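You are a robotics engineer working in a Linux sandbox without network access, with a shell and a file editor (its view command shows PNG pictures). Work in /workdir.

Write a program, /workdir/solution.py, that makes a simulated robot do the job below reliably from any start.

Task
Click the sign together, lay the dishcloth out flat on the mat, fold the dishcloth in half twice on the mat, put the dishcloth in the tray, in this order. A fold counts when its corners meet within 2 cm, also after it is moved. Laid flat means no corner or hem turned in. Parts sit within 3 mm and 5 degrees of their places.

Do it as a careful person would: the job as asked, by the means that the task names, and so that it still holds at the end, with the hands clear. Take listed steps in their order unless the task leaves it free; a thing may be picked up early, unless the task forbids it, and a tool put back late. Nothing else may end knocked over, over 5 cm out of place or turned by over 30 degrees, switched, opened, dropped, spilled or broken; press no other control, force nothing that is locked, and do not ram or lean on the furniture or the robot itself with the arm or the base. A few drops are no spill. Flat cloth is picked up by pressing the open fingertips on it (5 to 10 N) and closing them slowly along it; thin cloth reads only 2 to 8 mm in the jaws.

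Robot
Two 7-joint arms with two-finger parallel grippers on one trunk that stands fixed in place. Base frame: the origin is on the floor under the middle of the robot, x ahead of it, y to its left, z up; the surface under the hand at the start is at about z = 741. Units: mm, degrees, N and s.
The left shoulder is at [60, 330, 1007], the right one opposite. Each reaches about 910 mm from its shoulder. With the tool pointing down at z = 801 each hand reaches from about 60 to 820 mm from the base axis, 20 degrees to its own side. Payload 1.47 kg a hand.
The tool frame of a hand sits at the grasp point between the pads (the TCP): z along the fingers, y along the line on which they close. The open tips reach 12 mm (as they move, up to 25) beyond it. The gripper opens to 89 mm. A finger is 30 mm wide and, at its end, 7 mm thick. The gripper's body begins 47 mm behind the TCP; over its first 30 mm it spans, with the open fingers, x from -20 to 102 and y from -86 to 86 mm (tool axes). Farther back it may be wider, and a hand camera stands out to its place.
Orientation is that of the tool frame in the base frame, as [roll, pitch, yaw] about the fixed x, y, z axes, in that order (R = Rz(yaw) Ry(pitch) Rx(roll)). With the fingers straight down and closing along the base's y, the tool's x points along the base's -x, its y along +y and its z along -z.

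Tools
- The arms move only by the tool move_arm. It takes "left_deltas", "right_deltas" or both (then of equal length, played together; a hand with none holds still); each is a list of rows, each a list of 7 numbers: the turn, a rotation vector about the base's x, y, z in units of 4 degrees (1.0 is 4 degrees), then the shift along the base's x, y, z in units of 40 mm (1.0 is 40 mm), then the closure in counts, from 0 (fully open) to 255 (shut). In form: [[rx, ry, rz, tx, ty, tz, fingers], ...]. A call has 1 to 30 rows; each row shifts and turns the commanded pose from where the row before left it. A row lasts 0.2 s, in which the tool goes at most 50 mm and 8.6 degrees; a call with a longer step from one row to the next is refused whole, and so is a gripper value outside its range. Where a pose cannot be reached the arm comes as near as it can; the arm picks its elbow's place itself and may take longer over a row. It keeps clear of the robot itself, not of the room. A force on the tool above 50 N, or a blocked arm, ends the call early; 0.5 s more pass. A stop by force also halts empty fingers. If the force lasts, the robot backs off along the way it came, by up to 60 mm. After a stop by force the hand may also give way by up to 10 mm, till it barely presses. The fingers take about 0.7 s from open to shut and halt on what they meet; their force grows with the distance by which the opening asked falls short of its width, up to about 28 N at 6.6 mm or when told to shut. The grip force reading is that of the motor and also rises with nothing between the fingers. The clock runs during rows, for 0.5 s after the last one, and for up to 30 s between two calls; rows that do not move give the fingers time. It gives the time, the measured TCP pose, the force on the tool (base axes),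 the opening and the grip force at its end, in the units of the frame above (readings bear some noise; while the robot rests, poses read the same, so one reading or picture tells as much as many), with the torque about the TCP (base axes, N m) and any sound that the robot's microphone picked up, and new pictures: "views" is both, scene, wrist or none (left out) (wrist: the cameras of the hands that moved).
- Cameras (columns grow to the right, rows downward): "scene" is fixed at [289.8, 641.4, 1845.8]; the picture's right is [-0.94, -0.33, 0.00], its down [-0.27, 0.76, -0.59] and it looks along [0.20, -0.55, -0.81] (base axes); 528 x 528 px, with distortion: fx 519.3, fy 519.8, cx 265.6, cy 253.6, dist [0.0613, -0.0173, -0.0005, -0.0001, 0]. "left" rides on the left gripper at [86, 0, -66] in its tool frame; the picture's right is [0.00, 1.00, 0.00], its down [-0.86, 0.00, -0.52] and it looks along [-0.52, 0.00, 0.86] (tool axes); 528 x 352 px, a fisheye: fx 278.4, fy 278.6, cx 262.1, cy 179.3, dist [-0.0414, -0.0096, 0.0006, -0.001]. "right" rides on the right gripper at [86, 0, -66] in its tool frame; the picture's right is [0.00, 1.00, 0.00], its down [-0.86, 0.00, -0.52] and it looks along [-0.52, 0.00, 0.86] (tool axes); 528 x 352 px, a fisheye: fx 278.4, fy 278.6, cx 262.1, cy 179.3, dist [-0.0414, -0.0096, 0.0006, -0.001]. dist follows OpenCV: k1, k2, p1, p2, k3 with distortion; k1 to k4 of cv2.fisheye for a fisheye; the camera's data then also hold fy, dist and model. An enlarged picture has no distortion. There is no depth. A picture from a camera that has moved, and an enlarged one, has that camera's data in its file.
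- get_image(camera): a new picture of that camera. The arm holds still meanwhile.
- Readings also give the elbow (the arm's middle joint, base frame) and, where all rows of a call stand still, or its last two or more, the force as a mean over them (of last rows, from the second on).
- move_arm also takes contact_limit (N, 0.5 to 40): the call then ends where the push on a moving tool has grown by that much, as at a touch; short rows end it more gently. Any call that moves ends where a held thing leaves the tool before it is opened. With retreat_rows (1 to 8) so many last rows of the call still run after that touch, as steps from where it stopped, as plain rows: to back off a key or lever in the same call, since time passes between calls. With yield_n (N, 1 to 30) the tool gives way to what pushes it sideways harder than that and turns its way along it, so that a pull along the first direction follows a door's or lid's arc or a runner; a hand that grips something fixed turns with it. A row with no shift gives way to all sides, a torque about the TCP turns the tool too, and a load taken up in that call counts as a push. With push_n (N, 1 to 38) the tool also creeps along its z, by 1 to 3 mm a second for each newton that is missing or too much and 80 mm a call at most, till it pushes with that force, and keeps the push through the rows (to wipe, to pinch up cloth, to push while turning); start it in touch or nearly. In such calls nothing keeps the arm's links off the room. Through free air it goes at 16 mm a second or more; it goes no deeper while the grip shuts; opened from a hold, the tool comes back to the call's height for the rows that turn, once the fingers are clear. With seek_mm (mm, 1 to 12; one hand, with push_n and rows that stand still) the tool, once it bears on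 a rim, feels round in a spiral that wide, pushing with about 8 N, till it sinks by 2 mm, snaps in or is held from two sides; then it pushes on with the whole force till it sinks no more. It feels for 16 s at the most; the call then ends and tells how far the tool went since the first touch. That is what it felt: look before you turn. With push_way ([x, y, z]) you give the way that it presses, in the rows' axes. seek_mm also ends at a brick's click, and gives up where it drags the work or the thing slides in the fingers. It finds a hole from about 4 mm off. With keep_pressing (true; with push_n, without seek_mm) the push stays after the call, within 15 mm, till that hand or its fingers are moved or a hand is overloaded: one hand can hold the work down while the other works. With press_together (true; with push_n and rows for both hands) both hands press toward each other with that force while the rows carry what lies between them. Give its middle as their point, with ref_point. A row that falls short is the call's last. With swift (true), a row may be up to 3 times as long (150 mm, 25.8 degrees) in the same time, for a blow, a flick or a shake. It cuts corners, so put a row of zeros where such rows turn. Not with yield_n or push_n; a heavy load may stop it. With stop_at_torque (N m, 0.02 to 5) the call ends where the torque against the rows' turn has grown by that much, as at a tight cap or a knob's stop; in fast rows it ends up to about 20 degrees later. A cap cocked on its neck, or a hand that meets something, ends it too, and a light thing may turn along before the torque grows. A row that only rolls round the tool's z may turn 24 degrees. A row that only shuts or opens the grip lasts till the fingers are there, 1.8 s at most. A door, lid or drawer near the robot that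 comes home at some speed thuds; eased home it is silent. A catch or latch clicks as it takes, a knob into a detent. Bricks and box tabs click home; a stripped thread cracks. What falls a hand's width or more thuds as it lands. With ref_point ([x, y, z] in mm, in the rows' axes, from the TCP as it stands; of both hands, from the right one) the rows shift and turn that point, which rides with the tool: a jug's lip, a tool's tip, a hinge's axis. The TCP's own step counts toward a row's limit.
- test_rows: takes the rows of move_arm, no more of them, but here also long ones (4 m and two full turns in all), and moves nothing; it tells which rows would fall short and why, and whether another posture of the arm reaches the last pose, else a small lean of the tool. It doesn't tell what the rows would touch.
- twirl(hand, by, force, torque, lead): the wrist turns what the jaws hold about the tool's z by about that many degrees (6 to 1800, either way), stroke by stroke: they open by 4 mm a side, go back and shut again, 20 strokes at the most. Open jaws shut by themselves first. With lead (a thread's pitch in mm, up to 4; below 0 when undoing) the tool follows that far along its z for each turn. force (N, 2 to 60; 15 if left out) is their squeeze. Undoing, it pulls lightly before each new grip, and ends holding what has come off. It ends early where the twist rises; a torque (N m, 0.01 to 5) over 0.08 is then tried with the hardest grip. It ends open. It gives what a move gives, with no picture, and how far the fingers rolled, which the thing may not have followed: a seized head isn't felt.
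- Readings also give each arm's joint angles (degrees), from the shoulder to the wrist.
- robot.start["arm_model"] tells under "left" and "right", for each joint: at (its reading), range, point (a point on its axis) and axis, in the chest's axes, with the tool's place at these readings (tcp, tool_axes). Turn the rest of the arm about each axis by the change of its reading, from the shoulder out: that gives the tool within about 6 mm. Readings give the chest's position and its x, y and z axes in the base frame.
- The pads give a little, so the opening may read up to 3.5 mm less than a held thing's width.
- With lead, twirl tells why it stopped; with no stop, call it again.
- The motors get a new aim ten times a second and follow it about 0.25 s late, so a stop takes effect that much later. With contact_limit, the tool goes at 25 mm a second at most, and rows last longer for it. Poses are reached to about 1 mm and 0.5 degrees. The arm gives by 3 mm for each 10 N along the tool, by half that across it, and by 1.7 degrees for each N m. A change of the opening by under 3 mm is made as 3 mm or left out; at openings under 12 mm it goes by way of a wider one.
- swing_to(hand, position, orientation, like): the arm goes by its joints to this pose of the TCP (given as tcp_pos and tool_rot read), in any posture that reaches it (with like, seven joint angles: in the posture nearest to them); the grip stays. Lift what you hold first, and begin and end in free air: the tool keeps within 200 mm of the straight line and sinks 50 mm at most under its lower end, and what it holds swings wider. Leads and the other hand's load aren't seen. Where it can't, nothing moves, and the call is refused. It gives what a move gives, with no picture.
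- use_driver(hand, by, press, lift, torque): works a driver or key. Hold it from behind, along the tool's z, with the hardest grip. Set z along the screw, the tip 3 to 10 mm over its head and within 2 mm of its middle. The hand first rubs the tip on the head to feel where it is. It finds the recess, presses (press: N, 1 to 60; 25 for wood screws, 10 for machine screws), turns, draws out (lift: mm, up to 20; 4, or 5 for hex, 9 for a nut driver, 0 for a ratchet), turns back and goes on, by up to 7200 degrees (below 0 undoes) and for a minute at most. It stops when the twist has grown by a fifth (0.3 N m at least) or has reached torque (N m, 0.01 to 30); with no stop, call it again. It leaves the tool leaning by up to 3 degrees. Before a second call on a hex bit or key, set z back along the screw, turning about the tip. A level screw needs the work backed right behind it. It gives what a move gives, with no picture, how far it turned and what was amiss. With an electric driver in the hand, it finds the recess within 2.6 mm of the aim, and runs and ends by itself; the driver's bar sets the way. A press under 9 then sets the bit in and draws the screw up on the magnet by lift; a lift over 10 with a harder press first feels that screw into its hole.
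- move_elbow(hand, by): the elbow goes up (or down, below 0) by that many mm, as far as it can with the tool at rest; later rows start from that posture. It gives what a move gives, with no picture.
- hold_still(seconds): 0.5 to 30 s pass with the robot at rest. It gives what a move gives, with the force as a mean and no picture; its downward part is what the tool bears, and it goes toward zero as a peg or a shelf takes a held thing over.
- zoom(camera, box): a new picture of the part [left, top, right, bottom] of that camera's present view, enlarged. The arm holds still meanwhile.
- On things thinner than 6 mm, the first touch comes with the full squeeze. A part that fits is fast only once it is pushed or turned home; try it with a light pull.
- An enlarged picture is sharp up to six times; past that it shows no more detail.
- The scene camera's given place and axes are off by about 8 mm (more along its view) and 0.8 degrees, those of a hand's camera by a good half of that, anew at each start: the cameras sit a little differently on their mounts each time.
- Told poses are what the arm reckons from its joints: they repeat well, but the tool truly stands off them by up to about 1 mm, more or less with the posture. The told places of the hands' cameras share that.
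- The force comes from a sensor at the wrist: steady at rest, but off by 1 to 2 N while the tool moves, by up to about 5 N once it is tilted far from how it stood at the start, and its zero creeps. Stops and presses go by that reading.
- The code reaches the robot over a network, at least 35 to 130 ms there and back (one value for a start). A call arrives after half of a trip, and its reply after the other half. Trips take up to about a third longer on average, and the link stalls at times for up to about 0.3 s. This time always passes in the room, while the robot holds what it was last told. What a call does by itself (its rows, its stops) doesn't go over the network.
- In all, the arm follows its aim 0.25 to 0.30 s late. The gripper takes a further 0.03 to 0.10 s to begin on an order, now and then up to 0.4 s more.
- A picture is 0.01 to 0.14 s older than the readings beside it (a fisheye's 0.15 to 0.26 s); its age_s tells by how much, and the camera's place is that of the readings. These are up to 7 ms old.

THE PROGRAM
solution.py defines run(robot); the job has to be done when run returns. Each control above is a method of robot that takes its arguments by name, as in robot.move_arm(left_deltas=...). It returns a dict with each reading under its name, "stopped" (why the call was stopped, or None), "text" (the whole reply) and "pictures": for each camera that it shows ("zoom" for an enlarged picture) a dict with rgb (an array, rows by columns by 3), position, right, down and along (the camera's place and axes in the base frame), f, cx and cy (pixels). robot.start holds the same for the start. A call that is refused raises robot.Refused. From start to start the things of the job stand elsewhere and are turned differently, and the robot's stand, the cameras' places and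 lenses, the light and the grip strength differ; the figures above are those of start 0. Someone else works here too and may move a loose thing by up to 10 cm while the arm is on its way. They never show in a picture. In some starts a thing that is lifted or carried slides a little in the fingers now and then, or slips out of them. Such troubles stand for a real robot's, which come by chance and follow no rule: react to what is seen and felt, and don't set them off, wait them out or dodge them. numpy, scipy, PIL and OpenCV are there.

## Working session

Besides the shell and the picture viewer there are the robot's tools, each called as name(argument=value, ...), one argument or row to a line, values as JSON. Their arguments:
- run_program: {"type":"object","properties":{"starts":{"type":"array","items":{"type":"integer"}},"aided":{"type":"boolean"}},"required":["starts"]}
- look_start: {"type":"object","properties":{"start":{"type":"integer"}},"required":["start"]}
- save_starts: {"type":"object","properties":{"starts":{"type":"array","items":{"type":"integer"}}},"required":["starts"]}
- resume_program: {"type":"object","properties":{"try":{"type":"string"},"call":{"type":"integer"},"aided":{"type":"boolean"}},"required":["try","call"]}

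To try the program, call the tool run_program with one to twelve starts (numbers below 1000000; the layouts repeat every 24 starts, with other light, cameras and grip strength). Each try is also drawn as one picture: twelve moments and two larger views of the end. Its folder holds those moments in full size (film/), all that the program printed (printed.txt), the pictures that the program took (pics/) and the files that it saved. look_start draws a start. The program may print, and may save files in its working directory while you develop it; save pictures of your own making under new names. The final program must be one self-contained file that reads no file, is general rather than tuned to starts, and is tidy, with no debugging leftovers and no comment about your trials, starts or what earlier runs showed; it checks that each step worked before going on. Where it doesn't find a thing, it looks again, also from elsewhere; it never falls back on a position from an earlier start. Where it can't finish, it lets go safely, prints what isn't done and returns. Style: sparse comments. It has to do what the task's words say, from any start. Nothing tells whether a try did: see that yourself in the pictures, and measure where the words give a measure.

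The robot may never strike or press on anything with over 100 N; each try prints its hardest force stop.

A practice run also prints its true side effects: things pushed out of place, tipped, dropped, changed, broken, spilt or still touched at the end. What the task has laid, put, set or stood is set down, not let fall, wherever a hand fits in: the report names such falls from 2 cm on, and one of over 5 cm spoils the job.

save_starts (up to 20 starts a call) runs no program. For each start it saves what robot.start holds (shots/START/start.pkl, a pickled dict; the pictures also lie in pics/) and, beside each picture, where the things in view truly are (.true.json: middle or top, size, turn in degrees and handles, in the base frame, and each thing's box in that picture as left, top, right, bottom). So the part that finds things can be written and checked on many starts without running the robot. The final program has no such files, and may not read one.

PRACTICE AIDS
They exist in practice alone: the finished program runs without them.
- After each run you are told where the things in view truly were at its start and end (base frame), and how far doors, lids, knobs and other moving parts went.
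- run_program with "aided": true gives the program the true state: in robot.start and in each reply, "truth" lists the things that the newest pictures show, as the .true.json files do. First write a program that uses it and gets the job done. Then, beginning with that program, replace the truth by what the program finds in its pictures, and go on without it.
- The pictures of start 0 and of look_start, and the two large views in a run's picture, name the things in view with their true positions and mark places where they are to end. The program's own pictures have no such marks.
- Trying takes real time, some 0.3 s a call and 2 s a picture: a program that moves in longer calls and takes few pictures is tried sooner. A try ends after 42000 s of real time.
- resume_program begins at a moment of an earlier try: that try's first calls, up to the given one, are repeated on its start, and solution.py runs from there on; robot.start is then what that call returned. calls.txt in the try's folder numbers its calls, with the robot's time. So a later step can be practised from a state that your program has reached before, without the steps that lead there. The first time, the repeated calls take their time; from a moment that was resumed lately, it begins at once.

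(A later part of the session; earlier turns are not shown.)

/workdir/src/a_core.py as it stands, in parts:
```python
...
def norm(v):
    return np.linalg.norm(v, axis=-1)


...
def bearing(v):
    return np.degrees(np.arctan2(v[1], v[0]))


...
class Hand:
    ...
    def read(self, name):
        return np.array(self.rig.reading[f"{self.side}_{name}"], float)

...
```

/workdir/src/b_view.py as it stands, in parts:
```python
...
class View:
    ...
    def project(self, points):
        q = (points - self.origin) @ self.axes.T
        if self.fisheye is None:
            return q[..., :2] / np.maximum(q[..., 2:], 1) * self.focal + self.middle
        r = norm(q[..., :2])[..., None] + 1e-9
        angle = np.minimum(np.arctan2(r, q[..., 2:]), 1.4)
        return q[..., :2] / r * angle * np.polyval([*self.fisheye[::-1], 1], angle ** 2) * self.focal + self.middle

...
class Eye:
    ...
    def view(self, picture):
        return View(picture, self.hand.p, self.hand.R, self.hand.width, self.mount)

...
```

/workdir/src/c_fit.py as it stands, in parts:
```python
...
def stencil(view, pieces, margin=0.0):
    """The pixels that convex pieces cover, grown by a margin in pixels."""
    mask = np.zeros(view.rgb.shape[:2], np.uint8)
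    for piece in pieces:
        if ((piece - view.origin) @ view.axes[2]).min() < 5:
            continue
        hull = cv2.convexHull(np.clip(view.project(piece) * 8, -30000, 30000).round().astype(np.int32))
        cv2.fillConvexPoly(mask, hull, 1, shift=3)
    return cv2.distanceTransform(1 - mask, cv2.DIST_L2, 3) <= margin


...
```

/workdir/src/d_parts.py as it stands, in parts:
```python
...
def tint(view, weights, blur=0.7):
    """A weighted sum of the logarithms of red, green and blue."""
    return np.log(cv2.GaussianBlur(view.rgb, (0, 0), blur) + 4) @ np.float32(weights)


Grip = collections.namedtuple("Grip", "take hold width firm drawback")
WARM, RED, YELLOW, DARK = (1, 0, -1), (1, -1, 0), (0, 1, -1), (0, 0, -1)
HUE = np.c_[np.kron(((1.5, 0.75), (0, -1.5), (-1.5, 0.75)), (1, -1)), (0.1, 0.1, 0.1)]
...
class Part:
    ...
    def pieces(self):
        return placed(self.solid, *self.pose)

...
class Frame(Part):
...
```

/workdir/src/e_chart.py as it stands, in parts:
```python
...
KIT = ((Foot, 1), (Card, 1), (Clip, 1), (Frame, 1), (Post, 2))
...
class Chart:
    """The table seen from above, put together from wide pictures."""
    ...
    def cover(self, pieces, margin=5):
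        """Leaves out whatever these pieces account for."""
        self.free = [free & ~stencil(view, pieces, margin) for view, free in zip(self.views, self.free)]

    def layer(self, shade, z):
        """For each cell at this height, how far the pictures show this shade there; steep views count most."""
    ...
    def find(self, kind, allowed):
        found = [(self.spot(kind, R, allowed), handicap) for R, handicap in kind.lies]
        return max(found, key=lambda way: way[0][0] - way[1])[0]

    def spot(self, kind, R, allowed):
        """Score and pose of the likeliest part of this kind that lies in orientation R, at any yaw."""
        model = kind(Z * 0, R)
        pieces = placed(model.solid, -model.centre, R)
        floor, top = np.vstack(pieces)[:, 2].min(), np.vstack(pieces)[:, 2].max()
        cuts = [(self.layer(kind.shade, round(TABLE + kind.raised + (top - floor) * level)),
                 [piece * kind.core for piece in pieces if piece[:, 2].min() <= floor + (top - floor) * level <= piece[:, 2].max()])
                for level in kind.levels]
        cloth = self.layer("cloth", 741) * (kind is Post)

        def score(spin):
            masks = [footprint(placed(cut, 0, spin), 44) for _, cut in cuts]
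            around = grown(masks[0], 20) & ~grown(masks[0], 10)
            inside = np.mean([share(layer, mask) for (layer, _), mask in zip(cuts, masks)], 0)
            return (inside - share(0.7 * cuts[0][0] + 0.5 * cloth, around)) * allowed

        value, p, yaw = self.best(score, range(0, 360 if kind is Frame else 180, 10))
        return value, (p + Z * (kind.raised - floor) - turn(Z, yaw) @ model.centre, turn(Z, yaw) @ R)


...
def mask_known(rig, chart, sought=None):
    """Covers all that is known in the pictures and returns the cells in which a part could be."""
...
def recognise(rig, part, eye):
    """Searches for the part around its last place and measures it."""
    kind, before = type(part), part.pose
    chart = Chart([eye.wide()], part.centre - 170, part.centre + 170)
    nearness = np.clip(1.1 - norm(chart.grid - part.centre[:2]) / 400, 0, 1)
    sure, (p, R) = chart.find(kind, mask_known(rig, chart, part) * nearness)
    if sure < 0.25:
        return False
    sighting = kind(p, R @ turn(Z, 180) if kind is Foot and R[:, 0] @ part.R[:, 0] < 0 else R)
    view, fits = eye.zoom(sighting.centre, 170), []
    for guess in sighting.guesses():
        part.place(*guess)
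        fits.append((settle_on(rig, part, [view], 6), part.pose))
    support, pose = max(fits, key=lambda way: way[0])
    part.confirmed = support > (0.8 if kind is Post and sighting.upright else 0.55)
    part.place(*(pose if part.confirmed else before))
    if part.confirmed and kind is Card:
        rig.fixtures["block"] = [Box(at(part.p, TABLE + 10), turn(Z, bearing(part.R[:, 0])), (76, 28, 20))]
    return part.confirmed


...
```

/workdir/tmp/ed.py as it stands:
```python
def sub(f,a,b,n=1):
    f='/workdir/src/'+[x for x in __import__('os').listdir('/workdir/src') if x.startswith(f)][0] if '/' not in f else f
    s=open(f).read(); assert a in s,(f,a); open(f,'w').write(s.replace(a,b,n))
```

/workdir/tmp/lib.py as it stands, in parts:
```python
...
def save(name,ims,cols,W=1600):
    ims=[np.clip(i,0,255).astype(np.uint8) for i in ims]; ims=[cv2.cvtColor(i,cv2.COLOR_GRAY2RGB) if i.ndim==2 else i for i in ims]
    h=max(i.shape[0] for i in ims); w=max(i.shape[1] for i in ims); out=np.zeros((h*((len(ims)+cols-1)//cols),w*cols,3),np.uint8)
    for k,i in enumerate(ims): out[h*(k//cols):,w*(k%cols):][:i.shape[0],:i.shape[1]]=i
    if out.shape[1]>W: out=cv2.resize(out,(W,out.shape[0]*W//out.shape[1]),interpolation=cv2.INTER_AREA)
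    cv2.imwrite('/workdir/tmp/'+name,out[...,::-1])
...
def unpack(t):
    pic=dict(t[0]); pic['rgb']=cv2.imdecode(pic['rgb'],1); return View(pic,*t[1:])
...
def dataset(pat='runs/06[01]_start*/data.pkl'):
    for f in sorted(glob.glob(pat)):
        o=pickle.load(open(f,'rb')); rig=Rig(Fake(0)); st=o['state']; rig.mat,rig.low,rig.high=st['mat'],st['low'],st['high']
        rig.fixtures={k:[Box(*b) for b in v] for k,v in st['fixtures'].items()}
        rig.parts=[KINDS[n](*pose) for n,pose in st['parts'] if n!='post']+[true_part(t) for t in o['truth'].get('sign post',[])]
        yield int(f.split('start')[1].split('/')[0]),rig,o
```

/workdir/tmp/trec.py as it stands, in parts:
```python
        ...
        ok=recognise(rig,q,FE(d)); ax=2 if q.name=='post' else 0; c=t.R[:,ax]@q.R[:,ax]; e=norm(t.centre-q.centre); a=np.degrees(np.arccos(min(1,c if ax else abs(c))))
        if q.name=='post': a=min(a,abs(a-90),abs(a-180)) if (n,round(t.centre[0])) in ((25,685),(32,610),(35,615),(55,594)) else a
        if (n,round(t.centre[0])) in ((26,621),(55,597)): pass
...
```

run_program(
  starts=[30,36,61,38,39,40,65,42,43,68,45,46],
  aided=true,
)

```text
start 30: the program ran to its end; ended at 208 s after 141 calls; force stops 0; side effects: none; picture: runs/061_start30/film.png
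truly, at the start (base frame, mm): card frame middle [730.0, -184.0, 768.0], turned 11.0 degrees; offer card middle [705.0, 273.0, 778.0], turned -88.0 degrees; header clip middle [632.0, 271.0, 755.0], turned 58.0 degrees; sign post middle [732.0, 163.0, 749.0], turned -108.0 degrees; sign post middle [698.0, 32.0, 749.0], turned -12.0 degrees; dishcloth middle [421.0, 375.0, 740.0], its own corners [[241.0, 553.0, 741.0], [213.0, 275.0, 709.0], [593.0, 205.0, 742.0], [638.0, 483.0, 741.0]], 100% lying open; mat top [440.0, 50.0, 741.0], turned -90.0 degrees; show tray top [475.0, -394.0, 744.0], turned -90.0 degrees; sign foot middle [665.0, 150.0, 752.0], turned -90.0 degrees; card block middle [703.0, 273.0, 750.0], turned -88.0 degrees; tray middle [475.0, -394.0, 771.0], turned -90.0 degrees; leaflet middle [859.0, 150.0, 873.0], turned -90.0 degrees
truly, at the end (base frame, mm): card frame middle [730.0, -184.0, 768.0], turned 11.0 degrees; offer card middle [705.0, 273.0, 778.0], turned -88.0 degrees; header clip middle [632.0, 271.0, 755.0], turned 58.0 degrees; sign post middle [732.0, 163.0, 749.0], turned -108.0 degrees; sign post middle [698.0, 32.0, 749.0], turned -12.0 degrees; dishcloth middle [421.0, 375.0, 740.0], its own corners [[241.0, 553.0, 741.0], [213.0, 275.0, 709.0], [593.0, 205.0, 742.0], [638.0, 483.0, 741.0]], 100% lying open; mat top [440.0, 50.0, 741.0], turned -90.0 degrees; show tray top [475.0, -394.0, 744.0], turned -90.0 degrees; card block middle [703.0, 273.0, 750.0], turned -88.0 degrees; sign foot middle [665.0, 150.0, 752.0], turned -90.0 degrees; leaflet middle [859.0, 150.0, 873.0], turned -90.0 degrees; tray middle [475.0, -394.0, 771.0], turned -90.0 degrees
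RESULT  missing 0 doubted [] mat [2. 2. 0.] -0.5 calls 106

start 36: the program ran to its end; ended at 194 s after 136 calls; force stops 0; side effects: none; picture: runs/061_start36/film.png
truly, at the start (base frame, mm): card frame middle [670.0, -179.0, 768.0], turned 164.0 degrees; offer card middle [667.0, 197.0, 778.0], turned -78.0 degrees; header clip middle [578.0, 326.0, 755.0], turned 92.0 degrees; sign post middle [657.0, -271.0, 749.0], turned -3.0 degrees; sign post middle [686.0, -101.0, 749.0], turned -130.0 degrees; dishcloth middle [389.0, 295.0, 738.0], its own corners [[229.0, 465.0, 707.0], [228.0, 188.0, 672.0], [565.0, 133.0, 742.0], [595.0, 389.0, 745.0]], 91% lying open; mat top [440.0, -50.0, 741.0], turned -90.0 degrees; show tray top [509.0, -455.0, 744.0], turned -94.0 degrees; card block middle [665.0, 197.0, 750.0], turned -78.0 degrees; tray middle [509.0, -455.0, 771.0], turned -94.0 degrees; sign foot middle [665.0, 50.0, 752.0], turned -90.0 degrees
truly, at the end (base frame, mm): card frame middle [670.0, -179.0, 768.0], turned 164.0 degrees; offer card middle [667.0, 197.0, 778.0], turned -78.0 degrees; header clip middle [578.0, 326.0, 755.0], turned 92.0 degrees; sign post middle [657.0, -271.0, 749.0], turned -3.0 degrees; sign post middle [686.0, -101.0, 749.0], turned -130.0 degrees; dishcloth middle [389.0, 295.0, 738.0], its own corners [[229.0, 465.0, 707.0], [228.0, 188.0, 672.0], [565.0, 133.0, 742.0], [595.0, 389.0, 745.0]], 91% lying open; mat top [440.0, -50.0, 741.0], turned -90.0 degrees; show tray top [509.0, -455.0, 744.0], turned -94.0 degrees; card block middle [665.0, 197.0, 750.0], turned -78.0 degrees; tray middle [509.0, -455.0, 771.0], turned -94.0 degrees; sign foot middle [665.0, 50.0, 752.0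], turned -90.0 degrees; leaflet middle [857.0, 59.0, 873.0], turned -91.0 degrees
 rec #90 clip True [0.57 0.57 0.57] [580. 325. 755.]
RESULT clip 1.8/5.8 missing 0 doubted [] mat [0. 2. 0.] 0.0 calls 103

start 61: the program ran to its end; ended at 220 s after 148 calls; force stops 0; side effects: none; picture: runs/061_start61/film.png
truly, at the start (base frame, mm): card frame middle [709.0, -202.0, 768.0], turned -128.0 degrees; offer card middle [615.0, 223.0, 778.0], turned -64.0 degrees; sign post middle [599.0, -66.0, 775.0], turned -109.0 degrees; sign post middle [591.0, -142.0, 749.0], turned -141.0 degrees; dishcloth middle [373.0, 349.0, 742.0], its own corners [[222.0, 549.0, 741.0], [165.0, 282.0, 697.0], [521.0, 160.0, 742.0], [585.0, 426.0, 751.0]], 100% lying open; mat top [390.0, -50.0, 741.0], turned -90.0 degrees; show tray top [501.0, -437.0, 744.0], turned -84.0 degrees; card block middle [613.0, 223.0, 750.0], turned -64.0 degrees; sign foot middle [615.0, 50.0, 752.0], turned -90.0 degrees
truly, at the end (base frame, mm): card frame middle [709.0, -202.0, 768.0], turned -128.0 degrees; offer card middle [615.0, 223.0, 778.0], turned -64.0 degrees; header clip middle [547.0, 405.0, 755.0], turned 57.0 degrees; sign post middle [599.0, -66.0, 775.0], turned -109.0 degrees; sign post middle [591.0, -142.0, 749.0], turned -141.0 degrees; dishcloth middle [373.0, 349.0, 742.0], its own corners [[222.0, 549.0, 741.0], [165.0, 282.0, 697.0], [521.0, 160.0, 742.0], [585.0, 426.0, 751.0]], 100% lying open; mat top [390.0, -50.0, 741.0], turned -90.0 degrees; show tray top [501.0, -437.0, 744.0], turned -84.0 degrees; card block middle [613.0, 223.0, 750.0], turned -64.0 degrees; tray middle [501.0, -437.0, 771.0], turned -84.0 degrees; sign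 foot middle [615.0, 50.0, 752.0], turned -90.0 degrees; leaflet middle [774.0, 87.0, 873.0], turned -91.0 degrees
 rec #111 post False [0.35 0.35 0.34 0.34] [600. -66. 776.]
RESULT card 2.7/0.4 missing 1 doubted [] mat [0. 2. 0.] 0.0 calls 115

start 38: the program ran to its end; ended at 215 s after 152 calls; force stops 0; side effects: none; picture: runs/061_start38/film.png
truly, at the start (base frame, mm): card frame middle [751.0, -263.0, 768.0], turned -141.0 degrees; offer card middle [763.0, 161.0, 778.0], turned -71.0 degrees; header clip middle [779.0, 326.0, 755.0], turned -79.0 degrees; sign post middle [690.0, 205.0, 749.0], turned -34.0 degrees; sign post middle [721.0, -60.0, 749.0], turned 54.0 degrees; dishcloth middle [510.0, 308.0, 739.0], its own corners [[378.0, 523.0, 741.0], [322.0, 264.0, 675.0], [637.0, 106.0, 742.0], [742.0, 358.0, 741.0]], 100% lying open; mat top [540.0, -50.0, 741.0], turned -90.0 degrees; show tray top [629.0, -493.0, 744.0], turned -84.0 degrees
truly, at the end (base frame, mm): card frame middle [751.0, -263.0, 768.0], turned -141.0 degrees; offer card middle [763.0, 161.0, 778.0], turned -71.0 degrees; header clip middle [779.0, 326.0, 755.0], turned -79.0 degrees; sign post middle [690.0, 205.0, 749.0], turned -34.0 degrees; sign post middle [721.0, -60.0, 749.0], turned 54.0 degrees; dishcloth middle [510.0, 308.0, 739.0], its own corners [[378.0, 523.0, 741.0], [322.0, 264.0, 675.0], [637.0, 106.0, 742.0], [742.0, 358.0, 741.0]], 100% lying open; mat top [540.0, -50.0, 741.0], turned -90.0 degrees; show tray top [629.0, -493.0, 744.0], turned -84.0 degrees; card block middle [761.0, 160.0, 750.0], turned -71.0 degrees; sign foot middle [765.0, 50.0, 752.0], turned -90.0 degrees; leaflet middle [963.0, 13.0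, 873.0], turned -89.0 degrees; tray middle [629.0, -493.0, 771.0], turned -84.0 degrees
RESULT post 504.1/39.1 missing 0 doubted [] mat [0. 2. 0.] 0.0 calls 115

start 39: the program ran to its end; ended at 210 s after 140 calls; force stops 0; side effects: none; picture: runs/061_start39/film.png
truly, at the start (base frame, mm): card frame middle [660.0, -177.0, 768.0], turned -77.0 degrees; offer card middle [705.0, 235.0, 778.0], turned -63.0 degrees; header clip middle [572.0, 276.0, 756.0], turned 88.0 degrees; sign post middle [616.0, 240.0, 749.0], turned 106.0 degrees; sign post middle [681.0, -8.0, 749.0], turned -111.0 degrees; dishcloth middle [481.0, 402.0, 741.0], its own corners [[234.0, 454.0, 741.0], [347.0, 196.0, 742.0], [717.0, 353.0, 741.0], [604.0, 610.0, 741.0]], 100% lying open; mat top [440.0, 0.0, 741.0], turned -90.0 degrees; show tray top [496.0, -448.0, 744.0], turned -103.0 degrees; sign foot middle [665.0, 100.0, 752.0], turned -90.0 degrees; card block middle [703.0, 235.0, 750.0], turned -63.0 degrees; leaflet middle [856.0, 113.0, 873.0], turned -89.0 degrees; tray middle [496.0, -448.0, 771.0], turned -103.0 degrees
truly, at the end (base frame, mm): card frame middle [660.0, -177.0, 768.0], turned -77.0 degrees; offer card middle [705.0, 235.0, 778.0], turned -63.0 degrees; header clip middle [572.0, 276.0, 756.0], turned 88.0 degrees; sign post middle [616.0, 240.0, 749.0], turned 106.0 degrees; sign post middle [681.0, -8.0, 749.0], turned -111.0 degrees; dishcloth middle [481.0, 402.0, 741.0], its own corners [[234.0, 454.0, 741.0], [347.0, 196.0, 742.0], [717.0, 353.0, 741.0], [604.0, 610.0, 741.0]], 100% lying open; mat top [440.0, 0.0, 741.0], turned -90.0 degrees; show tray top [496.0, -448.0, 744.0], turned -103.0 degrees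; card block middle [703.0, 235.0, 750.0], turned -63.0 degrees; sign foot middle [665.0, 100.0, 752.0], turned -90.0 degrees; tray middle [496.0, -448.0, 771.0], turned -103.0 degrees; leaflet middle [856.0, 113.0, 873.0], turned -89.0 degrees
RESULT  missing 0 doubted [] mat [0. 2. 0.] 0.0 calls 105

start 40: the program ran to its end; ended at 205 s after 145 calls; force stops 0; side effects: none; picture: runs/061_start40/film.png
truly, at the start (base frame, mm): card frame middle [685.0, -271.0, 768.0], turned 109.0 degrees; offer card middle [735.0, 154.0, 778.0], turned -93.0 degrees; header clip middle [654.0, 177.0, 755.0], turned -109.0 degrees; sign post middle [696.0, -180.0, 749.0], turned 25.0 degrees; sign post middle [771.0, -290.0, 749.0], turned -121.0 degrees; dishcloth middle [474.0, 249.0, 742.0], its own corners [[279.0, 408.0, 740.0], [264.0, 128.0, 729.0], [661.0, 114.0, 754.0], [680.0, 375.0, 741.0]], 100% lying open; mat top [490.0, -100.0, 741.0], turned -90.0 degrees; show tray top [609.0, -524.0, 744.0], turned -99.0 degrees; card block middle [734.0, 154.0, 750.0], turned -93.0 degrees; sign foot middle [715.0, 0.0, 752.0], turned -90.0 degrees
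truly, at the end (base frame, mm): card frame middle [685.0, -271.0, 768.0], turned 109.0 degrees; offer card middle [735.0, 154.0, 778.0], turned -93.0 degrees; header clip middle [654.0, 177.0, 755.0], turned -109.0 degrees; sign post middle [696.0, -180.0, 749.0], turned 25.0 degrees; sign post middle [771.0, -290.0, 749.0], turned -121.0 degrees; dishcloth middle [474.0, 249.0, 742.0], its own corners [[279.0, 408.0, 740.0], [264.0, 128.0, 729.0], [661.0, 114.0, 754.0], [680.0, 375.0, 741.0]], 100% lying open; mat top [490.0, -100.0, 741.0], turned -90.0 degrees; show tray top [609.0, -524.0, 744.0], turned -99.0 degrees; card block middle [734.0, 154.0, 750.0], turned -93.0 degrees; sign foot middle [715.0, 0.0, 752.0], turned -90.0 degrees; leaflet middle [901.0, 45.0, 873.0], turned -88.0 degrees; tray middle [609.0, -524.0, 771.0], turned -99.0 degrees
 rec #91 clip False [0.41 0.49 0.29] [662. 190. 755.]
 rec #95 clip False [0.39 0.39 0.36] [662. 190. 755.]
 rec #99 clip False [0.55 0.54 0.44] [662. 190. 755.]
RESULT  missing 1 doubted [('clip', array([662., 190., 755.]))] mat [0. 2. 0.] -0.5 calls 112

start 65: the program ran to its end; ended at 193 s after 136 calls; force stops 0; side effects: none; picture: runs/061_start65/film.png
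truly, at the start (base frame, mm): card frame middle [640.0, -146.0, 769.0], turned -168.0 degrees; offer card middle [687.0, 216.0, 778.0], turned -70.0 degrees; header clip middle [717.0, 326.0, 755.0], turned -90.0 degrees; sign post middle [650.0, -49.0, 749.0], turned 162.0 degrees; sign post middle [723.0, -103.0, 749.0], turned -98.0 degrees; dishcloth middle [384.0, 328.0, 736.0], its own corners [[231.0, 485.0, 689.0], [228.0, 206.0, 674.0], [569.0, 178.0, 742.0], [584.0, 459.0, 741.0]], 92% lying open; mat top [440.0, 0.0, 741.0], turned -90.0 degrees; show tray top [495.0, -425.0, 744.0], turned -99.0 degrees; tray middle [495.0, -425.0, 771.0], turned -99.0 degrees
truly, at the end (base frame, mm): card frame middle [640.0, -146.0, 769.0], turned -168.0 degrees; offer card middle [687.0, 216.0, 778.0], turned -70.0 degrees; header clip middle [717.0, 326.0, 755.0], turned -90.0 degrees; sign post middle [650.0, -49.0, 749.0], turned 162.0 degrees; sign post middle [723.0, -103.0, 749.0], turned -98.0 degrees; dishcloth middle [384.0, 328.0, 736.0], its own corners [[231.0, 485.0, 689.0], [228.0, 206.0, 674.0], [569.0, 178.0, 742.0], [584.0, 459.0, 741.0]], 92% lying open; mat top [440.0, 0.0, 741.0], turned -90.0 degrees; show tray top [495.0, -425.0, 744.0], turned -99.0 degrees; card block middle [686.0, 215.0, 750.0], turned -70.0 degrees; sign foot middle [665.0, 100.0, 752.0], turned -90.0 degrees; leaflet middle [860.0, 113.0, 873.0], turned -88.0 degrees; tray middle [495.0, -425.0, 771.0], turned -99.0 degrees
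RESULT foot 2.5/0.0 | frame 2.7/0.5 | post 3.0/0.6 | post 2.8/0.2 missing 0 doubted [] mat [-4.  0.  0.] 0.0 calls 103

start 42: the program ran to its end; ended at 215 s after 146 calls; force stops 0; side effects: none; picture: runs/061_start42/film.png
truly, at the start (base frame, mm): card frame middle [701.0, 24.0, 768.0], turned 112.0 degrees; offer card middle [765.0, 291.0, 778.0], turned -102.0 degrees; header clip middle [727.0, 407.0, 755.0], turned -135.0 degrees; sign post middle [688.0, 312.0, 749.0], turned -3.0 degrees; sign post middle [674.0, -82.0, 750.0], turned 31.0 degrees; dishcloth middle [455.0, 448.0, 739.0], its own corners [[269.0, 574.0, 696.0], [268.0, 294.0, 726.0], [664.0, 328.0, 741.0], [637.0, 608.0, 741.0]], 100% lying open; mat top [490.0, 50.0, 741.0], turned -90.0 degrees; show tray top [561.0, -386.0, 744.0], turned -88.0 degrees; tray middle [561.0, -386.0, 771.0], turned -88.0 degrees
truly, at the end (base frame, mm): card frame middle [701.0, 24.0, 768.0], turned 112.0 degrees; offer card middle [765.0, 291.0, 778.0], turned -102.0 degrees; header clip middle [727.0, 407.0, 755.0], turned -135.0 degrees; sign post middle [688.0, 312.0, 749.0], turned -3.0 degrees; sign post middle [674.0, -82.0, 750.0], turned 31.0 degrees; dishcloth middle [455.0, 448.0, 739.0], its own corners [[269.0, 574.0, 696.0], [268.0, 294.0, 726.0], [664.0, 328.0, 741.0], [637.0, 608.0, 741.0]], 100% lying open; mat top [490.0, 50.0, 741.0], turned -90.0 degrees; show tray top [561.0, -386.0, 744.0], turned -88.0 degrees; card block middle [763.0, 292.0, 750.0], turned -102.0 degrees; sign foot middle [715.0, 150.0, 752.0], turned -90.0 degrees; leaflet middle [907.0, 188.0, 873.0], turned -89.0 degrees; tray middle [561.0, -386.0, 771.0], turned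 -88.0 degrees
RESULT post 2.1/179.6 | post 1.3/90.9 missing 0 doubted [] mat [0. 0. 0.] 0.0 calls 110

start 43: the program ran to its end; ended at 235 s after 159 calls; force stops 0; side effects: none; picture: runs/061_start43/film.png
truly, at the start (base frame, mm): card frame middle [669.0, -75.0, 768.0], turned -85.0 degrees; offer card middle [709.0, 313.0, 778.0], turned -87.0 degrees; header clip middle [718.0, 443.0, 755.0], turned -23.0 degrees; sign post middle [704.0, 47.0, 749.0], turned 46.0 degrees; sign post middle [780.0, -97.0, 749.0], turned -25.0 degrees; dishcloth middle [473.0, 459.0, 740.0], its own corners [[259.0, 562.0, 708.0], [298.0, 286.0, 741.0], [694.0, 361.0, 741.0], [638.0, 637.0, 741.0]], 100% lying open; mat top [490.0, 50.0, 741.0], turned -90.0 degrees; show tray top [551.0, -321.0, 744.0], turned -99.0 degrees; tray middle [551.0, -321.0, 771.0], turned -99.0 degrees
truly, at the end (base frame, mm): card frame middle [669.0, -75.0, 768.0], turned -85.0 degrees; offer card middle [709.0, 313.0, 778.0], turned -87.0 degrees; header clip middle [718.0, 443.0, 755.0], turned -23.0 degrees; sign post middle [704.0, 47.0, 749.0], turned 46.0 degrees; sign post middle [780.0, -97.0, 749.0], turned -25.0 degrees; dishcloth middle [473.0, 459.0, 740.0], its own corners [[259.0, 562.0, 708.0], [298.0, 286.0, 741.0], [694.0, 361.0, 741.0], [638.0, 637.0, 741.0]], 100% lying open; mat top [490.0, 50.0, 741.0], turned -90.0 degrees; show tray top [551.0, -321.0, 744.0], turned -99.0 degrees; card block middle [707.0, 313.0, 750.0], turned -87.0 degrees; sign foot middle [715.0, 150.0, 752.0], turned -90.0 degrees; leaflet middle [909.0, 150.0, 873.0], turned -90.0 degrees; tray middle [551.0, -321.0, 771.0], turned -99.0 degrees
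 rec #95 frame False [0.53 0.37 0.45] [668. -76. 768.]
 rec #99 frame False [0.52 0.39 0.52] [668. -76. 768.]
 rec #103 frame False [0.5  0.35 0.45] [668. -76. 768.]
 rec #121 frame True [0.61 0.43 0.38] [671. -75. 768.]
RESULT  missing 0 doubted [('frame', array([668., -76., 768.]))] mat [2. 0. 0.] 0.0 calls 121

start 68: the program ran to its end; ended at 195 s after 140 calls; force stops 0; side effects: none; picture: runs/061_start68/film.png
truly, at the start (base frame, mm): card frame middle [681.0, -186.0, 768.0], turned -6.0 degrees; offer card middle [641.0, 204.0, 778.0], turned -94.0 degrees; header clip middle [622.0, 384.0, 755.0], turned 91.0 degrees; sign post middle [790.0, -135.0, 749.0], turned 11.0 degrees; sign post middle [662.0, -80.0, 749.0], turned 113.0 degrees; dishcloth middle [410.0, 331.0, 740.0], its own corners [[216.0, 466.0, 708.0], [216.0, 185.0, 727.0], [615.0, 202.0, 741.0], [599.0, 483.0, 741.0]], 100% lying open; mat top [440.0, -50.0, 741.0], turned -90.0 degrees; show tray top [522.0, -482.0, 744.0], turned -93.0 degrees; sign foot middle [665.0, 50.0, 752.0], turned -90.0 degrees; card block middle [639.0, 204.0, 750.0], turned -94.0 degrees; tray middle [522.0, -482.0, 771.0], turned -93.0 degrees
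truly, at the end (base frame, mm): card frame middle [681.0, -186.0, 768.0], turned -6.0 degrees; offer card middle [641.0, 204.0, 778.0], turned -94.0 degrees; header clip middle [622.0, 384.0, 755.0], turned 91.0 degrees; sign post middle [790.0, -135.0, 749.0], turned 11.0 degrees; sign post middle [662.0, -80.0, 749.0], turned 113.0 degrees; dishcloth middle [410.0, 331.0, 740.0], its own corners [[216.0, 466.0, 708.0], [216.0, 185.0, 727.0], [615.0, 202.0, 741.0], [599.0, 483.0, 741.0]], 100% lying open; mat top [440.0, -50.0, 741.0], turned -90.0 degrees; show tray top [522.0, -482.0, 744.0], turned -93.0 degrees; card block middle [639.0, 204.0, 750.0], turned -94.0 degrees; tray middle [522.0, -482.0, 771.0], turned -93.0 degrees; leaflet middle [822.0, 116.0, 873.0], turned -94.0 degrees; sign foot middle [665.0, 50.0, 752.0], turned -90.0 degrees
RESULT  missing 0 doubted [] mat [0. 2. 0.] 0.0 calls 105

start 45: the program ran to its end; ended at 200 s after 135 calls; force stops 0; side effects: none; picture: runs/061_start45/film.png
truly, at the start (base frame, mm): card frame middle [787.0, -276.0, 768.0], turned 92.0 degrees; offer card middle [685.0, 183.0, 778.0], turned -116.0 degrees; header clip middle [790.0, 311.0, 755.0], turned -82.0 degrees; sign post middle [626.0, -139.0, 749.0], turned 47.0 degrees; sign post middle [629.0, -279.0, 749.0], turned -42.0 degrees; dishcloth middle [414.0, 388.0, 740.0], its own corners [[208.0, 456.0, 683.0], [266.0, 192.0, 741.0], [646.0, 324.0, 741.0], [550.0, 588.0, 741.0]], 100% lying open; mat top [440.0, -50.0, 741.0], turned -90.0 degrees; show tray top [554.0, -489.0, 744.0], turned -91.0 degrees; card block middle [683.0, 184.0, 750.0], turned -116.0 degrees; sign foot middle [665.0, 50.0, 752.0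], turned -90.0 degrees; tray middle [554.0, -489.0, 771.0], turned -91.0 degrees
truly, at the end (base frame, mm): card frame middle [787.0, -276.0, 768.0], turned 92.0 degrees; offer card middle [685.0, 183.0, 778.0], turned -116.0 degrees; header clip middle [790.0, 311.0, 755.0], turned -82.0 degrees; sign post middle [626.0, -139.0, 749.0], turned 47.0 degrees; sign post middle [629.0, -279.0, 749.0], turned -42.0 degrees; dishcloth middle [414.0, 388.0, 740.0], its own corners [[208.0, 456.0, 683.0], [266.0, 192.0, 741.0], [646.0, 324.0, 741.0], [550.0, 588.0, 741.0]], 100% lying open; mat top [440.0, -50.0, 741.0], turned -90.0 degrees; show tray top [554.0, -489.0, 744.0], turned -91.0 degrees; card block middle [683.0, 184.0, 750.0], turned -116.0 degrees; leaflet middle [841.0, 34.0, 873.0], turned -90.0 degrees; sign foot middle [665.0, 50.0, 752.0], turned -90.0 degrees; tray middle [554.0, -489.0, 771.0], turned -91.0 degrees
RESULT card 2.6/0.7 | post 1.3/90.3 missing 0 doubted [] mat [0. 2. 0.] 0.0 calls 102

start 46: the program ran to its end; ended at 193 s after 132 calls; force stops 0; side effects: none; picture: runs/061_start46/film.png
truly, at the start (base frame, mm): card frame middle [702.0, -204.0, 768.0], turned -170.0 degrees; offer card middle [639.0, 301.0, 778.0], turned -62.0 degrees; header clip middle [679.0, 409.0, 755.0], turned 107.0 degrees; sign post middle [761.0, -99.0, 749.0], turned -139.0 degrees; sign post middle [645.0, -81.0, 749.0], turned -127.0 degrees; dishcloth middle [405.0, 338.0, 739.0], its own corners [[227.0, 515.0, 731.0], [223.0, 237.0, 686.0], [576.0, 168.0, 742.0], [620.0, 446.0, 741.0]], 100% lying open; mat top [440.0, 0.0, 741.0], turned -90.0 degrees; show tray top [540.0, -423.0, 744.0], turned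 -98.0 degrees; tray middle [540.0, -423.0, 771.0], turned -98.0 degrees; card block middle [637.0, 301.0, 750.0], turned -62.0 degrees; stock carton middle [870.0, -520.0, 795.0], turned -90.0 degrees
truly, at the end (base frame, mm): card frame middle [702.0, -204.0, 768.0], turned -170.0 degrees; offer card middle [639.0, 301.0, 778.0], turned -62.0 degrees; header clip middle [679.0, 409.0, 755.0], turned 107.0 degrees; sign post middle [761.0, -99.0, 749.0], turned -139.0 degrees; sign post middle [645.0, -81.0, 749.0], turned -127.0 degrees; dishcloth middle [405.0, 338.0, 739.0], its own corners [[227.0, 515.0, 731.0], [223.0, 237.0, 686.0], [576.0, 168.0, 742.0], [620.0, 446.0, 741.0]], 100% lying open; mat top [440.0, 0.0, 741.0], turned -90.0 degrees; show tray top [540.0, -423.0, 744.0], turned -98.0 degrees; card block middle [637.0, 301.0, 750.0], turned -62.0 degrees; leaflet middle [835.0, 168.0, 873.0], turned -90.0 degrees; sign foot middle [665.0, 100.0, 752.0], turned -90.0 degrees; tray middle [540.0, -423.0, 771.0], turned -98.0 degrees
RESULT  missing 0 doubted [] mat [4. 2. 0.] -0.5 calls 99
```

```bash
cd /workdir && rm -f tmp/a.png; python3 - <<'EOF'
exec(open('/workdir/tmp/lib.py').read())
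def ms(n): return sorted(glob.glob(f'runs/061_start{n}/m[0-9]*.jpg'))
print([len(ms(n)) for n in (38,42,43,36,40,61)])
fs=[ms(38)[-1],ms(38)[-2],ms(38)[-5],ms(42)[-1],ms(42)[-3],ms(42)[-5],ms(42)[-7],ms(43)[9],ms(43)[12],ms(43)[15],ms(36)[6],ms(40)[6],ms(40)[12],ms(61)[-2],ms(61)[-1]]
save('a.png',[cv2.imread(f)[...,::-1] for f in fs],5,1900)
EOF
```

```text
[20, 20, 29, 20, 26, 18]
```

View /workdir/tmp/a.png

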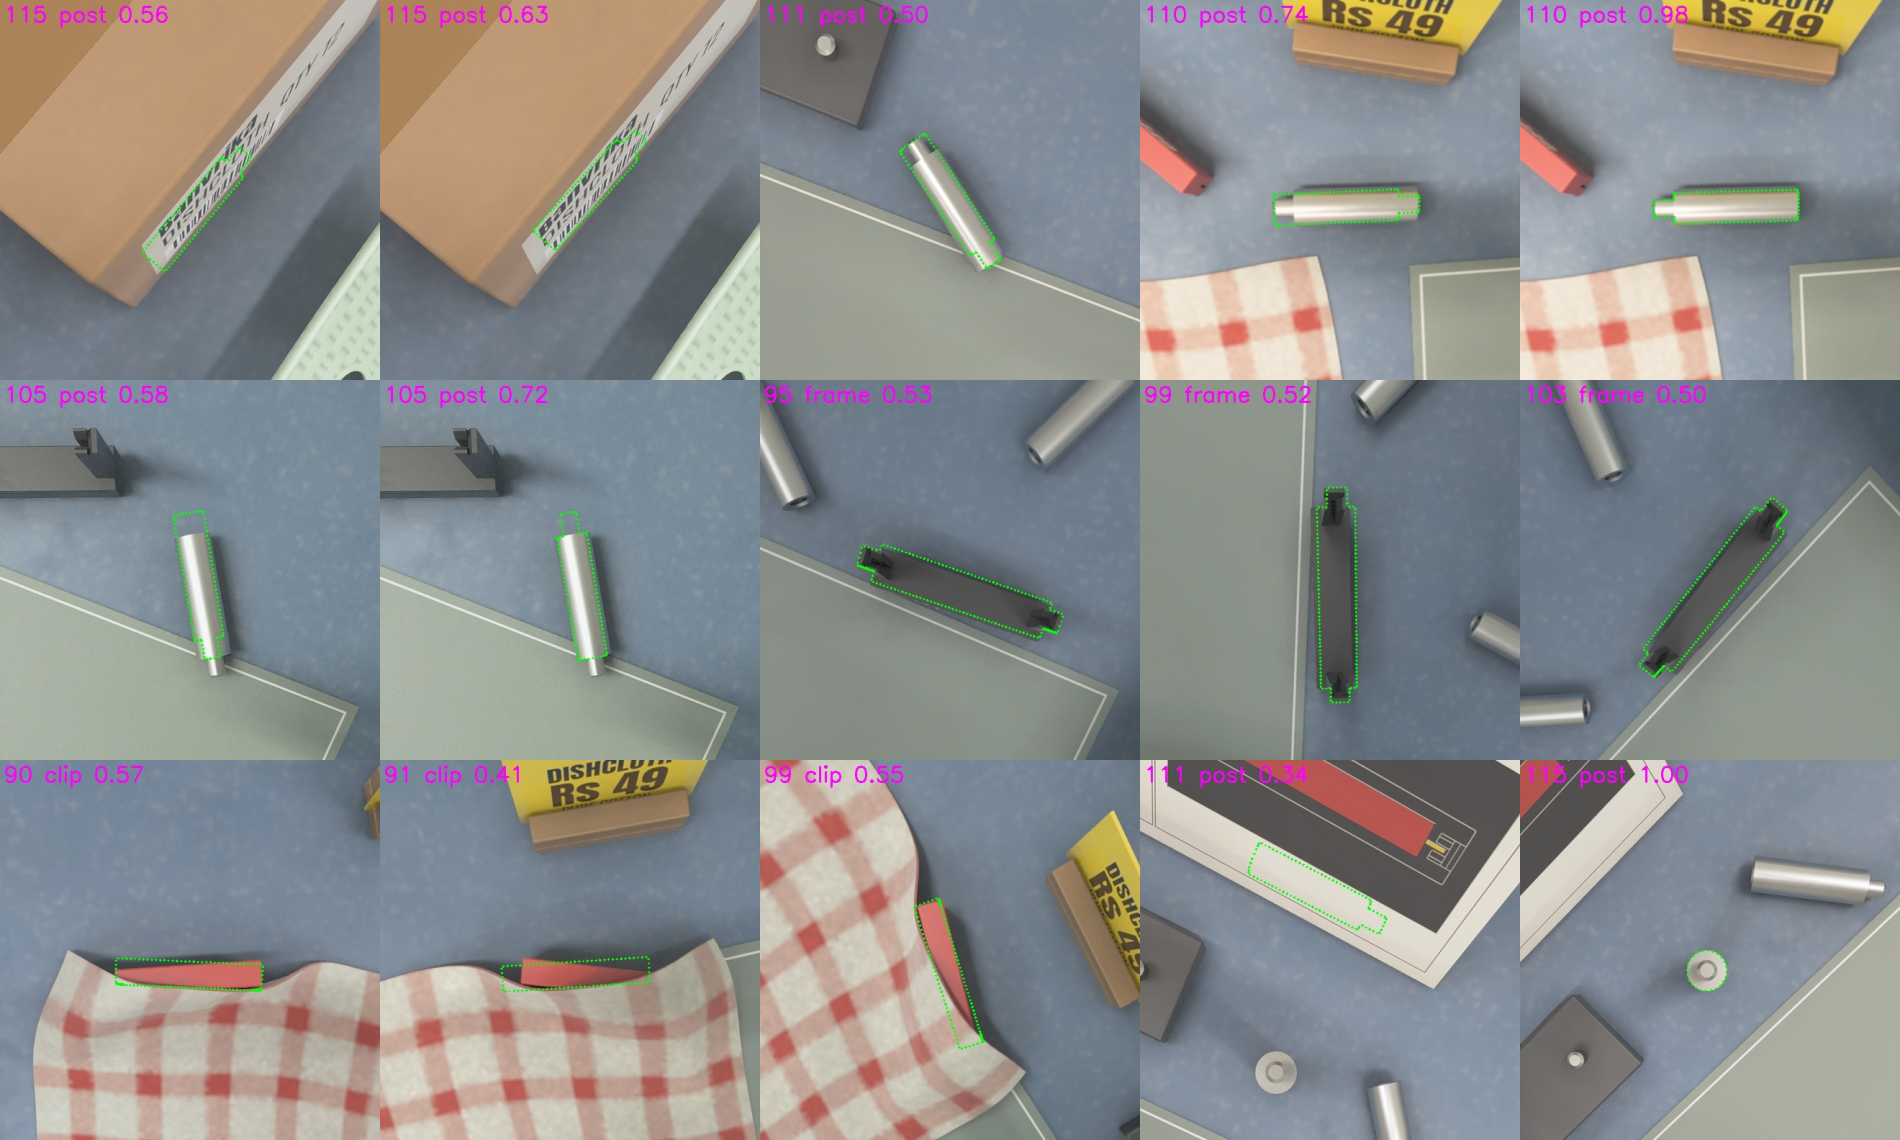

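```bash
cd /workdir && python3 - <<'EOF'
exec(open('/workdir/tmp/lib.py').read())
S={}
for n,rig,o in dataset():
    for k,v in o['truth'].items():
        for t in v: S.setdefault(k,collections.Counter())[str(t.get('size'))]+=1
    if n in (38,61): print(n,{k:[(b.centre.round(),round(bearing(b.R[:,0])),(b.half*2).round()) for b in v] for k,v in rig.fixtures.items() if k in('carton','leaflet')},o['truth'].get('leaflet'),o['truth'].get('stock carton'))
for k,v in S.items(): print(k,dict(v.most_common(4)))
print(o['truth']['card frame'])
EOF
rm -f tmp/a.png; python3 - <<'EOF'
exec(open('/workdir/tmp/lib.py').read())
ims=[]
for n,rig,o in dataset():
    if n in (43,48,33,30):
        for d in o['data']:
            if d[0]=='frame':
                v=unpack(d[3]); q=Frame(*d[1]); c=np.clip(v.project(q.centre).astype(int),190,338); t=-tint(v,DARK); ims.append(cv2.resize((255*(v.rgb/255)**.5)[c[1]-190:c[1]+190,c[0]-190:c[0]+190],None,fx=1.2,fy=1.2))
save('a.png',ims,4,1900)
EOF
```

```text
38 {'leaflet': [(array([1008.,   15.,  873.]), 2, array([ 12., 424., 284.])), (array([916.,  12., 873.]), 2, array([ 12., 424., 284.]))], 'carton': [(array([ 939., -462.,  798.]), 45, array([ 89., 117., 116.]))]} [{'name': 'leaflet', 'centre': [963.0, 13.0, 873.0], 'size': [420.0, 193.0, 265.0], 'yaw': -89.0, 'tilt': 0, 'foot_top_z': [740.0, 1005.0]}] [{'name': 'stock carton', 'centre': [970.0, -570.0, 795.0], 'size': [200.0, 140.0, 110.0], 'yaw': -90.0, 'tilt': 0, 'foot_top_z': [740.0, 850.0]}]
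61 {'leaflet': [(array([818.,  87., 873.]), -2, array([ 12., 424., 284.])), (array([726.,  90., 873.]), -2, array([ 12., 424., 284.]))], 'carton': [(array([ 839., -586.,  798.]), 2, array([166., 269., 116.]))]} [{'name': 'leaflet', 'centre': [774.0, 87.0, 873.0], 'size': [420.0, 193.0, 265.0], 'yaw': -91.0, 'tilt': 0, 'foot_top_z': [740.0, 1005.0]}] [{'name': 'stock carton', 'centre': [820.0, -570.0, 795.0], 'size': [200.0, 140.0, 110.0], 'yaw': -90.0, 'tilt': 0, 'foot_top_z': [740.0, 850.0]}]
card frame {'[94.0, 20.0, 56.0]': 23}
offer card {'[84.0, 2.0, 60.0]': 23}
header clip {'[70.0, 12.0, 30.0]': 23}
sign post {'[18.0, 18.0, 71.0]': 47}
dishcloth {'None': 23}
mat {'[460.0, 330.0]': 23}
show tray {'[177.0, 264.0]': 23}
tray {'[275.0, 407.0, 63.0]': 23}
card block {'[75.0, 27.0, 20.0]': 23}
sign foot {'[110.0, 55.0, 25.0]': 23}
leaflet {'[420.0, 193.0, 265.0]': 23}
stock carton {'[200.0, 140.0, 110.0]': 23}
[{'name': 'card frame', 'centre': [681.0, -186.0, 768.0], 'size': [94.0, 20.0, 56.0], 'yaw': -6.0, 'tilt': 0, 'foot_top_z': [740.0, 796.0]}]
```

View /workdir/tmp/a.png

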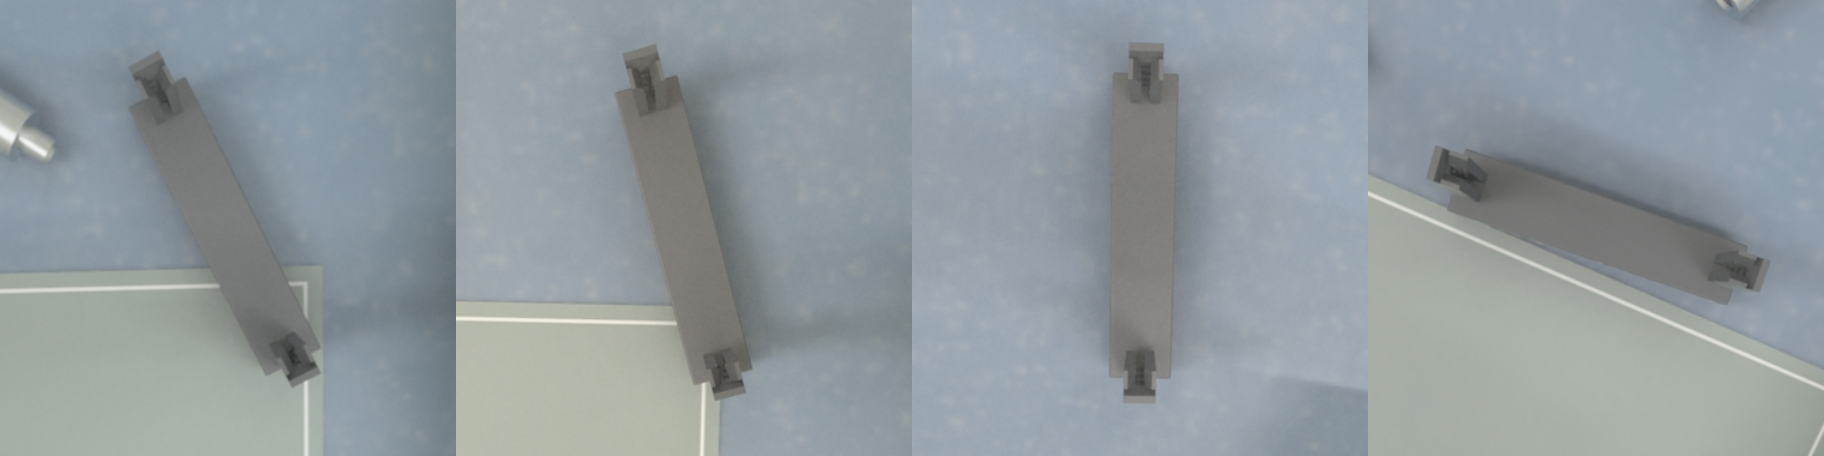

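```bash
cd /workdir && python3 - <<'EOF'
exec(open('/workdir/tmp/ed.py').read())
sub('c_','''        if ((piece - view.origin) @ view.axes[2]).min() < 5:
            continue
        hull = cv2.convexHull(np.clip(view.project(piece) * 8, -30000, 30000).round().astype(np.int32))
        cv2.fillConvexPoly(mask, hull, 1, shift=3)
''','''        ahead = piece[(piece - view.origin) @ view.axes[2] > 5]
        if len(ahead):
            hull = cv2.convexHull(np.clip(view.project(ahead) * 8, -30000, 30000).round().astype(np.int32))
            cv2.fillConvexPoly(mask, hull, 1, shift=3)
''')
sub('d_','(0, 1, -1), (0, 0, -1)','(0, 1, -1), (1, 0, -1.7)')
sub('e_','''        cloth = self.layer("cloth", 741) * (kind is Post)
''','''        clutter = 0.5 * self.layer("cloth", 741) + self.layer("brown", 750) if kind is Post else 0
''')
sub('e_','0.7 * cuts[0][0] + 0.5 * cloth','0.7 * cuts[0][0] + clutter')
sub('e_','sighting.upright else 0.55)','sighting.upright else 0.6)')
s=open('/workdir/tmp/trec.py').read()
s=s.replace("((25,685),(32,610),(35,615),(55,594))","((25,685),(32,610),(35,615),(55,594),(42,688),(42,674),(45,626),(45,629))")
open('/workdir/tmp/trec.py','w').write(s)
EOF
python3 tmp/trec.py post 'runs/061*/data.pkl' & python3 tmp/trec.py frameclip  > tmp/o2.txt; wait; echo; cat tmp/o2.txt
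```

```text
38 post True 0.2/90.3 [0.34 0.31] [0.8  0.8  0.94 0.94] [690. 205. 749.]
38 post True 0.2/90.7 [0.34 0.31] [0.69 0.69 0.81 0.81] [690. 205. 749.]
38 post True 0.4/90.2 [0.34 0.34] [0.43 0.79 0.93 0.55] [690. 205. 749.]
42 post True 2.0/0.2 [0.7  0.66] [0.58 0.73 0.83 0.58] [674. -82. 750.]
45 post True 1.2/0.3 [0.92 0.82] [0.62 0.84 0.75 0.69] [ 626. -139.  749.]
45 post True 0.9/0.6 [0.91 0.84] [0.58 0.84 0.76 0.69] [ 626. -139.  749.]
65 post True 3.0/0.4 [0.76 0.71] [0.81 0.81 0.98 0.98] [ 723. -103.  749.]
65 [[0.36 0.41 0.74 0.  ]
 [0.59 0.67 0.89 0.16]
 [0.84 0.8  1.   0.19]
 [0.98 0.96 1.   0.33]]

36 clip False 8.5/0.0 [0.74 0.44] [0.59 0.56 0.56] [578. 326. 755.]
40 clip False 0.0/0.0 [0.56 0.34] [0.42 0.48 0.43] [660. 171. 755.]
43 frame True 1.7/0.8 [0.86 0.65] [0.65 0.34 0.67] [669. -75. 768.]
61 clip False 0.0/0.0 [0.3  0.13] [0.33 0.35 0.36] [553. 399. 755.]
42 [[0.77 0.45 0.79 0.  ]
 [0.8  0.46 0.93 0.  ]
 [0.86 0.61 1.   0.  ]
 [0.97 0.68 1.   0.13]]
```

```bash
cd /workdir && cat > tmp/tsur.py <<'EOF'
exec(open('/workdir/tmp/lib.py').read())
import sys
NAMES={'foot':'sign foot','post':'sign post','frame':'card frame','card':'offer card','clip':'header clip'}
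for n,rig,o in dataset(sys.argv[1]):
    V=[unpack(v) for v in o['survey']]; rig.parts=[q for q in rig.parts if q.name=='foot']; rig.fixtures.pop('block',None)
    chart=Chart(V,rig.low,rig.high); free=mask_known(rig,chart); out=[]
    for kind,count in KIT[1:]:
        for k in range(count+1):
            sure,pose=chart.find(kind,free); q=kind(*pose); chart.cover(q.pieces(),6)
            d=min([norm(np.array(t['centre'])-q.centre) for t in o['truth'].get(NAMES[q.name],[])]+[999])
            out.append('%s%.2f%s'%(q.name[:2] if k==0 else '',sure,'' if d<12 else '~' if d<40 else 'x'))
    print(n,' '.join(out))
EOF
python3 tmp/tsur.py 'runs/060*/data.pkl' & python3 tmp/tsur.py 'runs/061*/data.pkl' > tmp/o2.txt; wait; cat tmp/o2.txt
```

```text
25 ca0.81 0.00x cl0.87 0.32x fr0.66 0.29x po0.85 0.38x 0.35x
26 ca0.82 0.00x cl0.86 0.30x fr0.56 0.14x po0.88 0.40x 0.30x
28 ca0.88 0.00x cl0.89 0.32x fr0.67 0.21x po0.95 0.74 0.43x
32 ca0.88 0.00x cl0.85 0.32x fr0.60 0.26x po0.86 0.40 0.26x
33 ca0.82 0.00x cl0.88 0.33x fr0.72 0.34x po0.91 0.88 0.41x
35 ca0.85 0.00x cl0.88 0.31x fr0.59 0.22x po0.87 0.85 0.31x
48 ca0.91 0.00x cl0.88 0.33x fr0.73 0.23x po0.69 0.65 0.37x
51 ca0.93 0.00x cl0.90 0.33x fr0.71 0.12x po0.83 0.82 0.38x
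53 ca0.85 0.00x cl0.84 0.32x fr0.58 0.14x po0.83 0.81 0.38x
55 ca0.77 0.00x cl0.86 0.31x fr0.51x 0.46~ po0.91 0.89 0.38x
58 ca0.83 0.06x cl0.85 0.30x fr0.65 0.19x po0.91 0.90 0.72x
30 ca0.89 0.00x cl0.88 0.32x fr0.51 0.37x po0.90 0.72 0.33x
36 ca0.89 0.00x cl0.67 0.32x fr0.59 0.17x po0.95 0.87 0.35x
38 ca0.80 0.00x cl0.87 0.28x fr0.59 0.23x po0.89 0.54x 0.47~
39 ca0.79 0.00x cl0.85 0.31x fr0.57 0.31x po0.83 0.67 0.39~
40 ca0.84 0.00x cl0.53~ 0.30x fr0.68 0.14x po0.87 0.80 0.42x
42 ca0.79 0.00x cl0.90 0.31x fr0.62 0.24x po0.85 0.58 0.51x
43 ca0.89 0.00x cl0.87 0.33x fr0.76 0.19x po0.88 0.73 0.41x
45 ca0.81 0.00x cl0.86 0.32x fr0.52~ 0.12x po0.84 0.83 0.40x
46 ca0.83 0.00x cl0.88 0.33x fr0.52 0.46x po0.93 0.93 0.37x
61 ca0.84 0.05x cl0.31x 0.30x fr0.52~ 0.32x po0.95~ 0.98 0.33x
65 ca0.84 0.00x cl0.89 0.31x fr0.61 0.23x po0.77 0.77 0.38x
68 ca0.82 0.00x cl0.92 0.30x fr0.55 0.36x po0.88 0.64 0.40x
```

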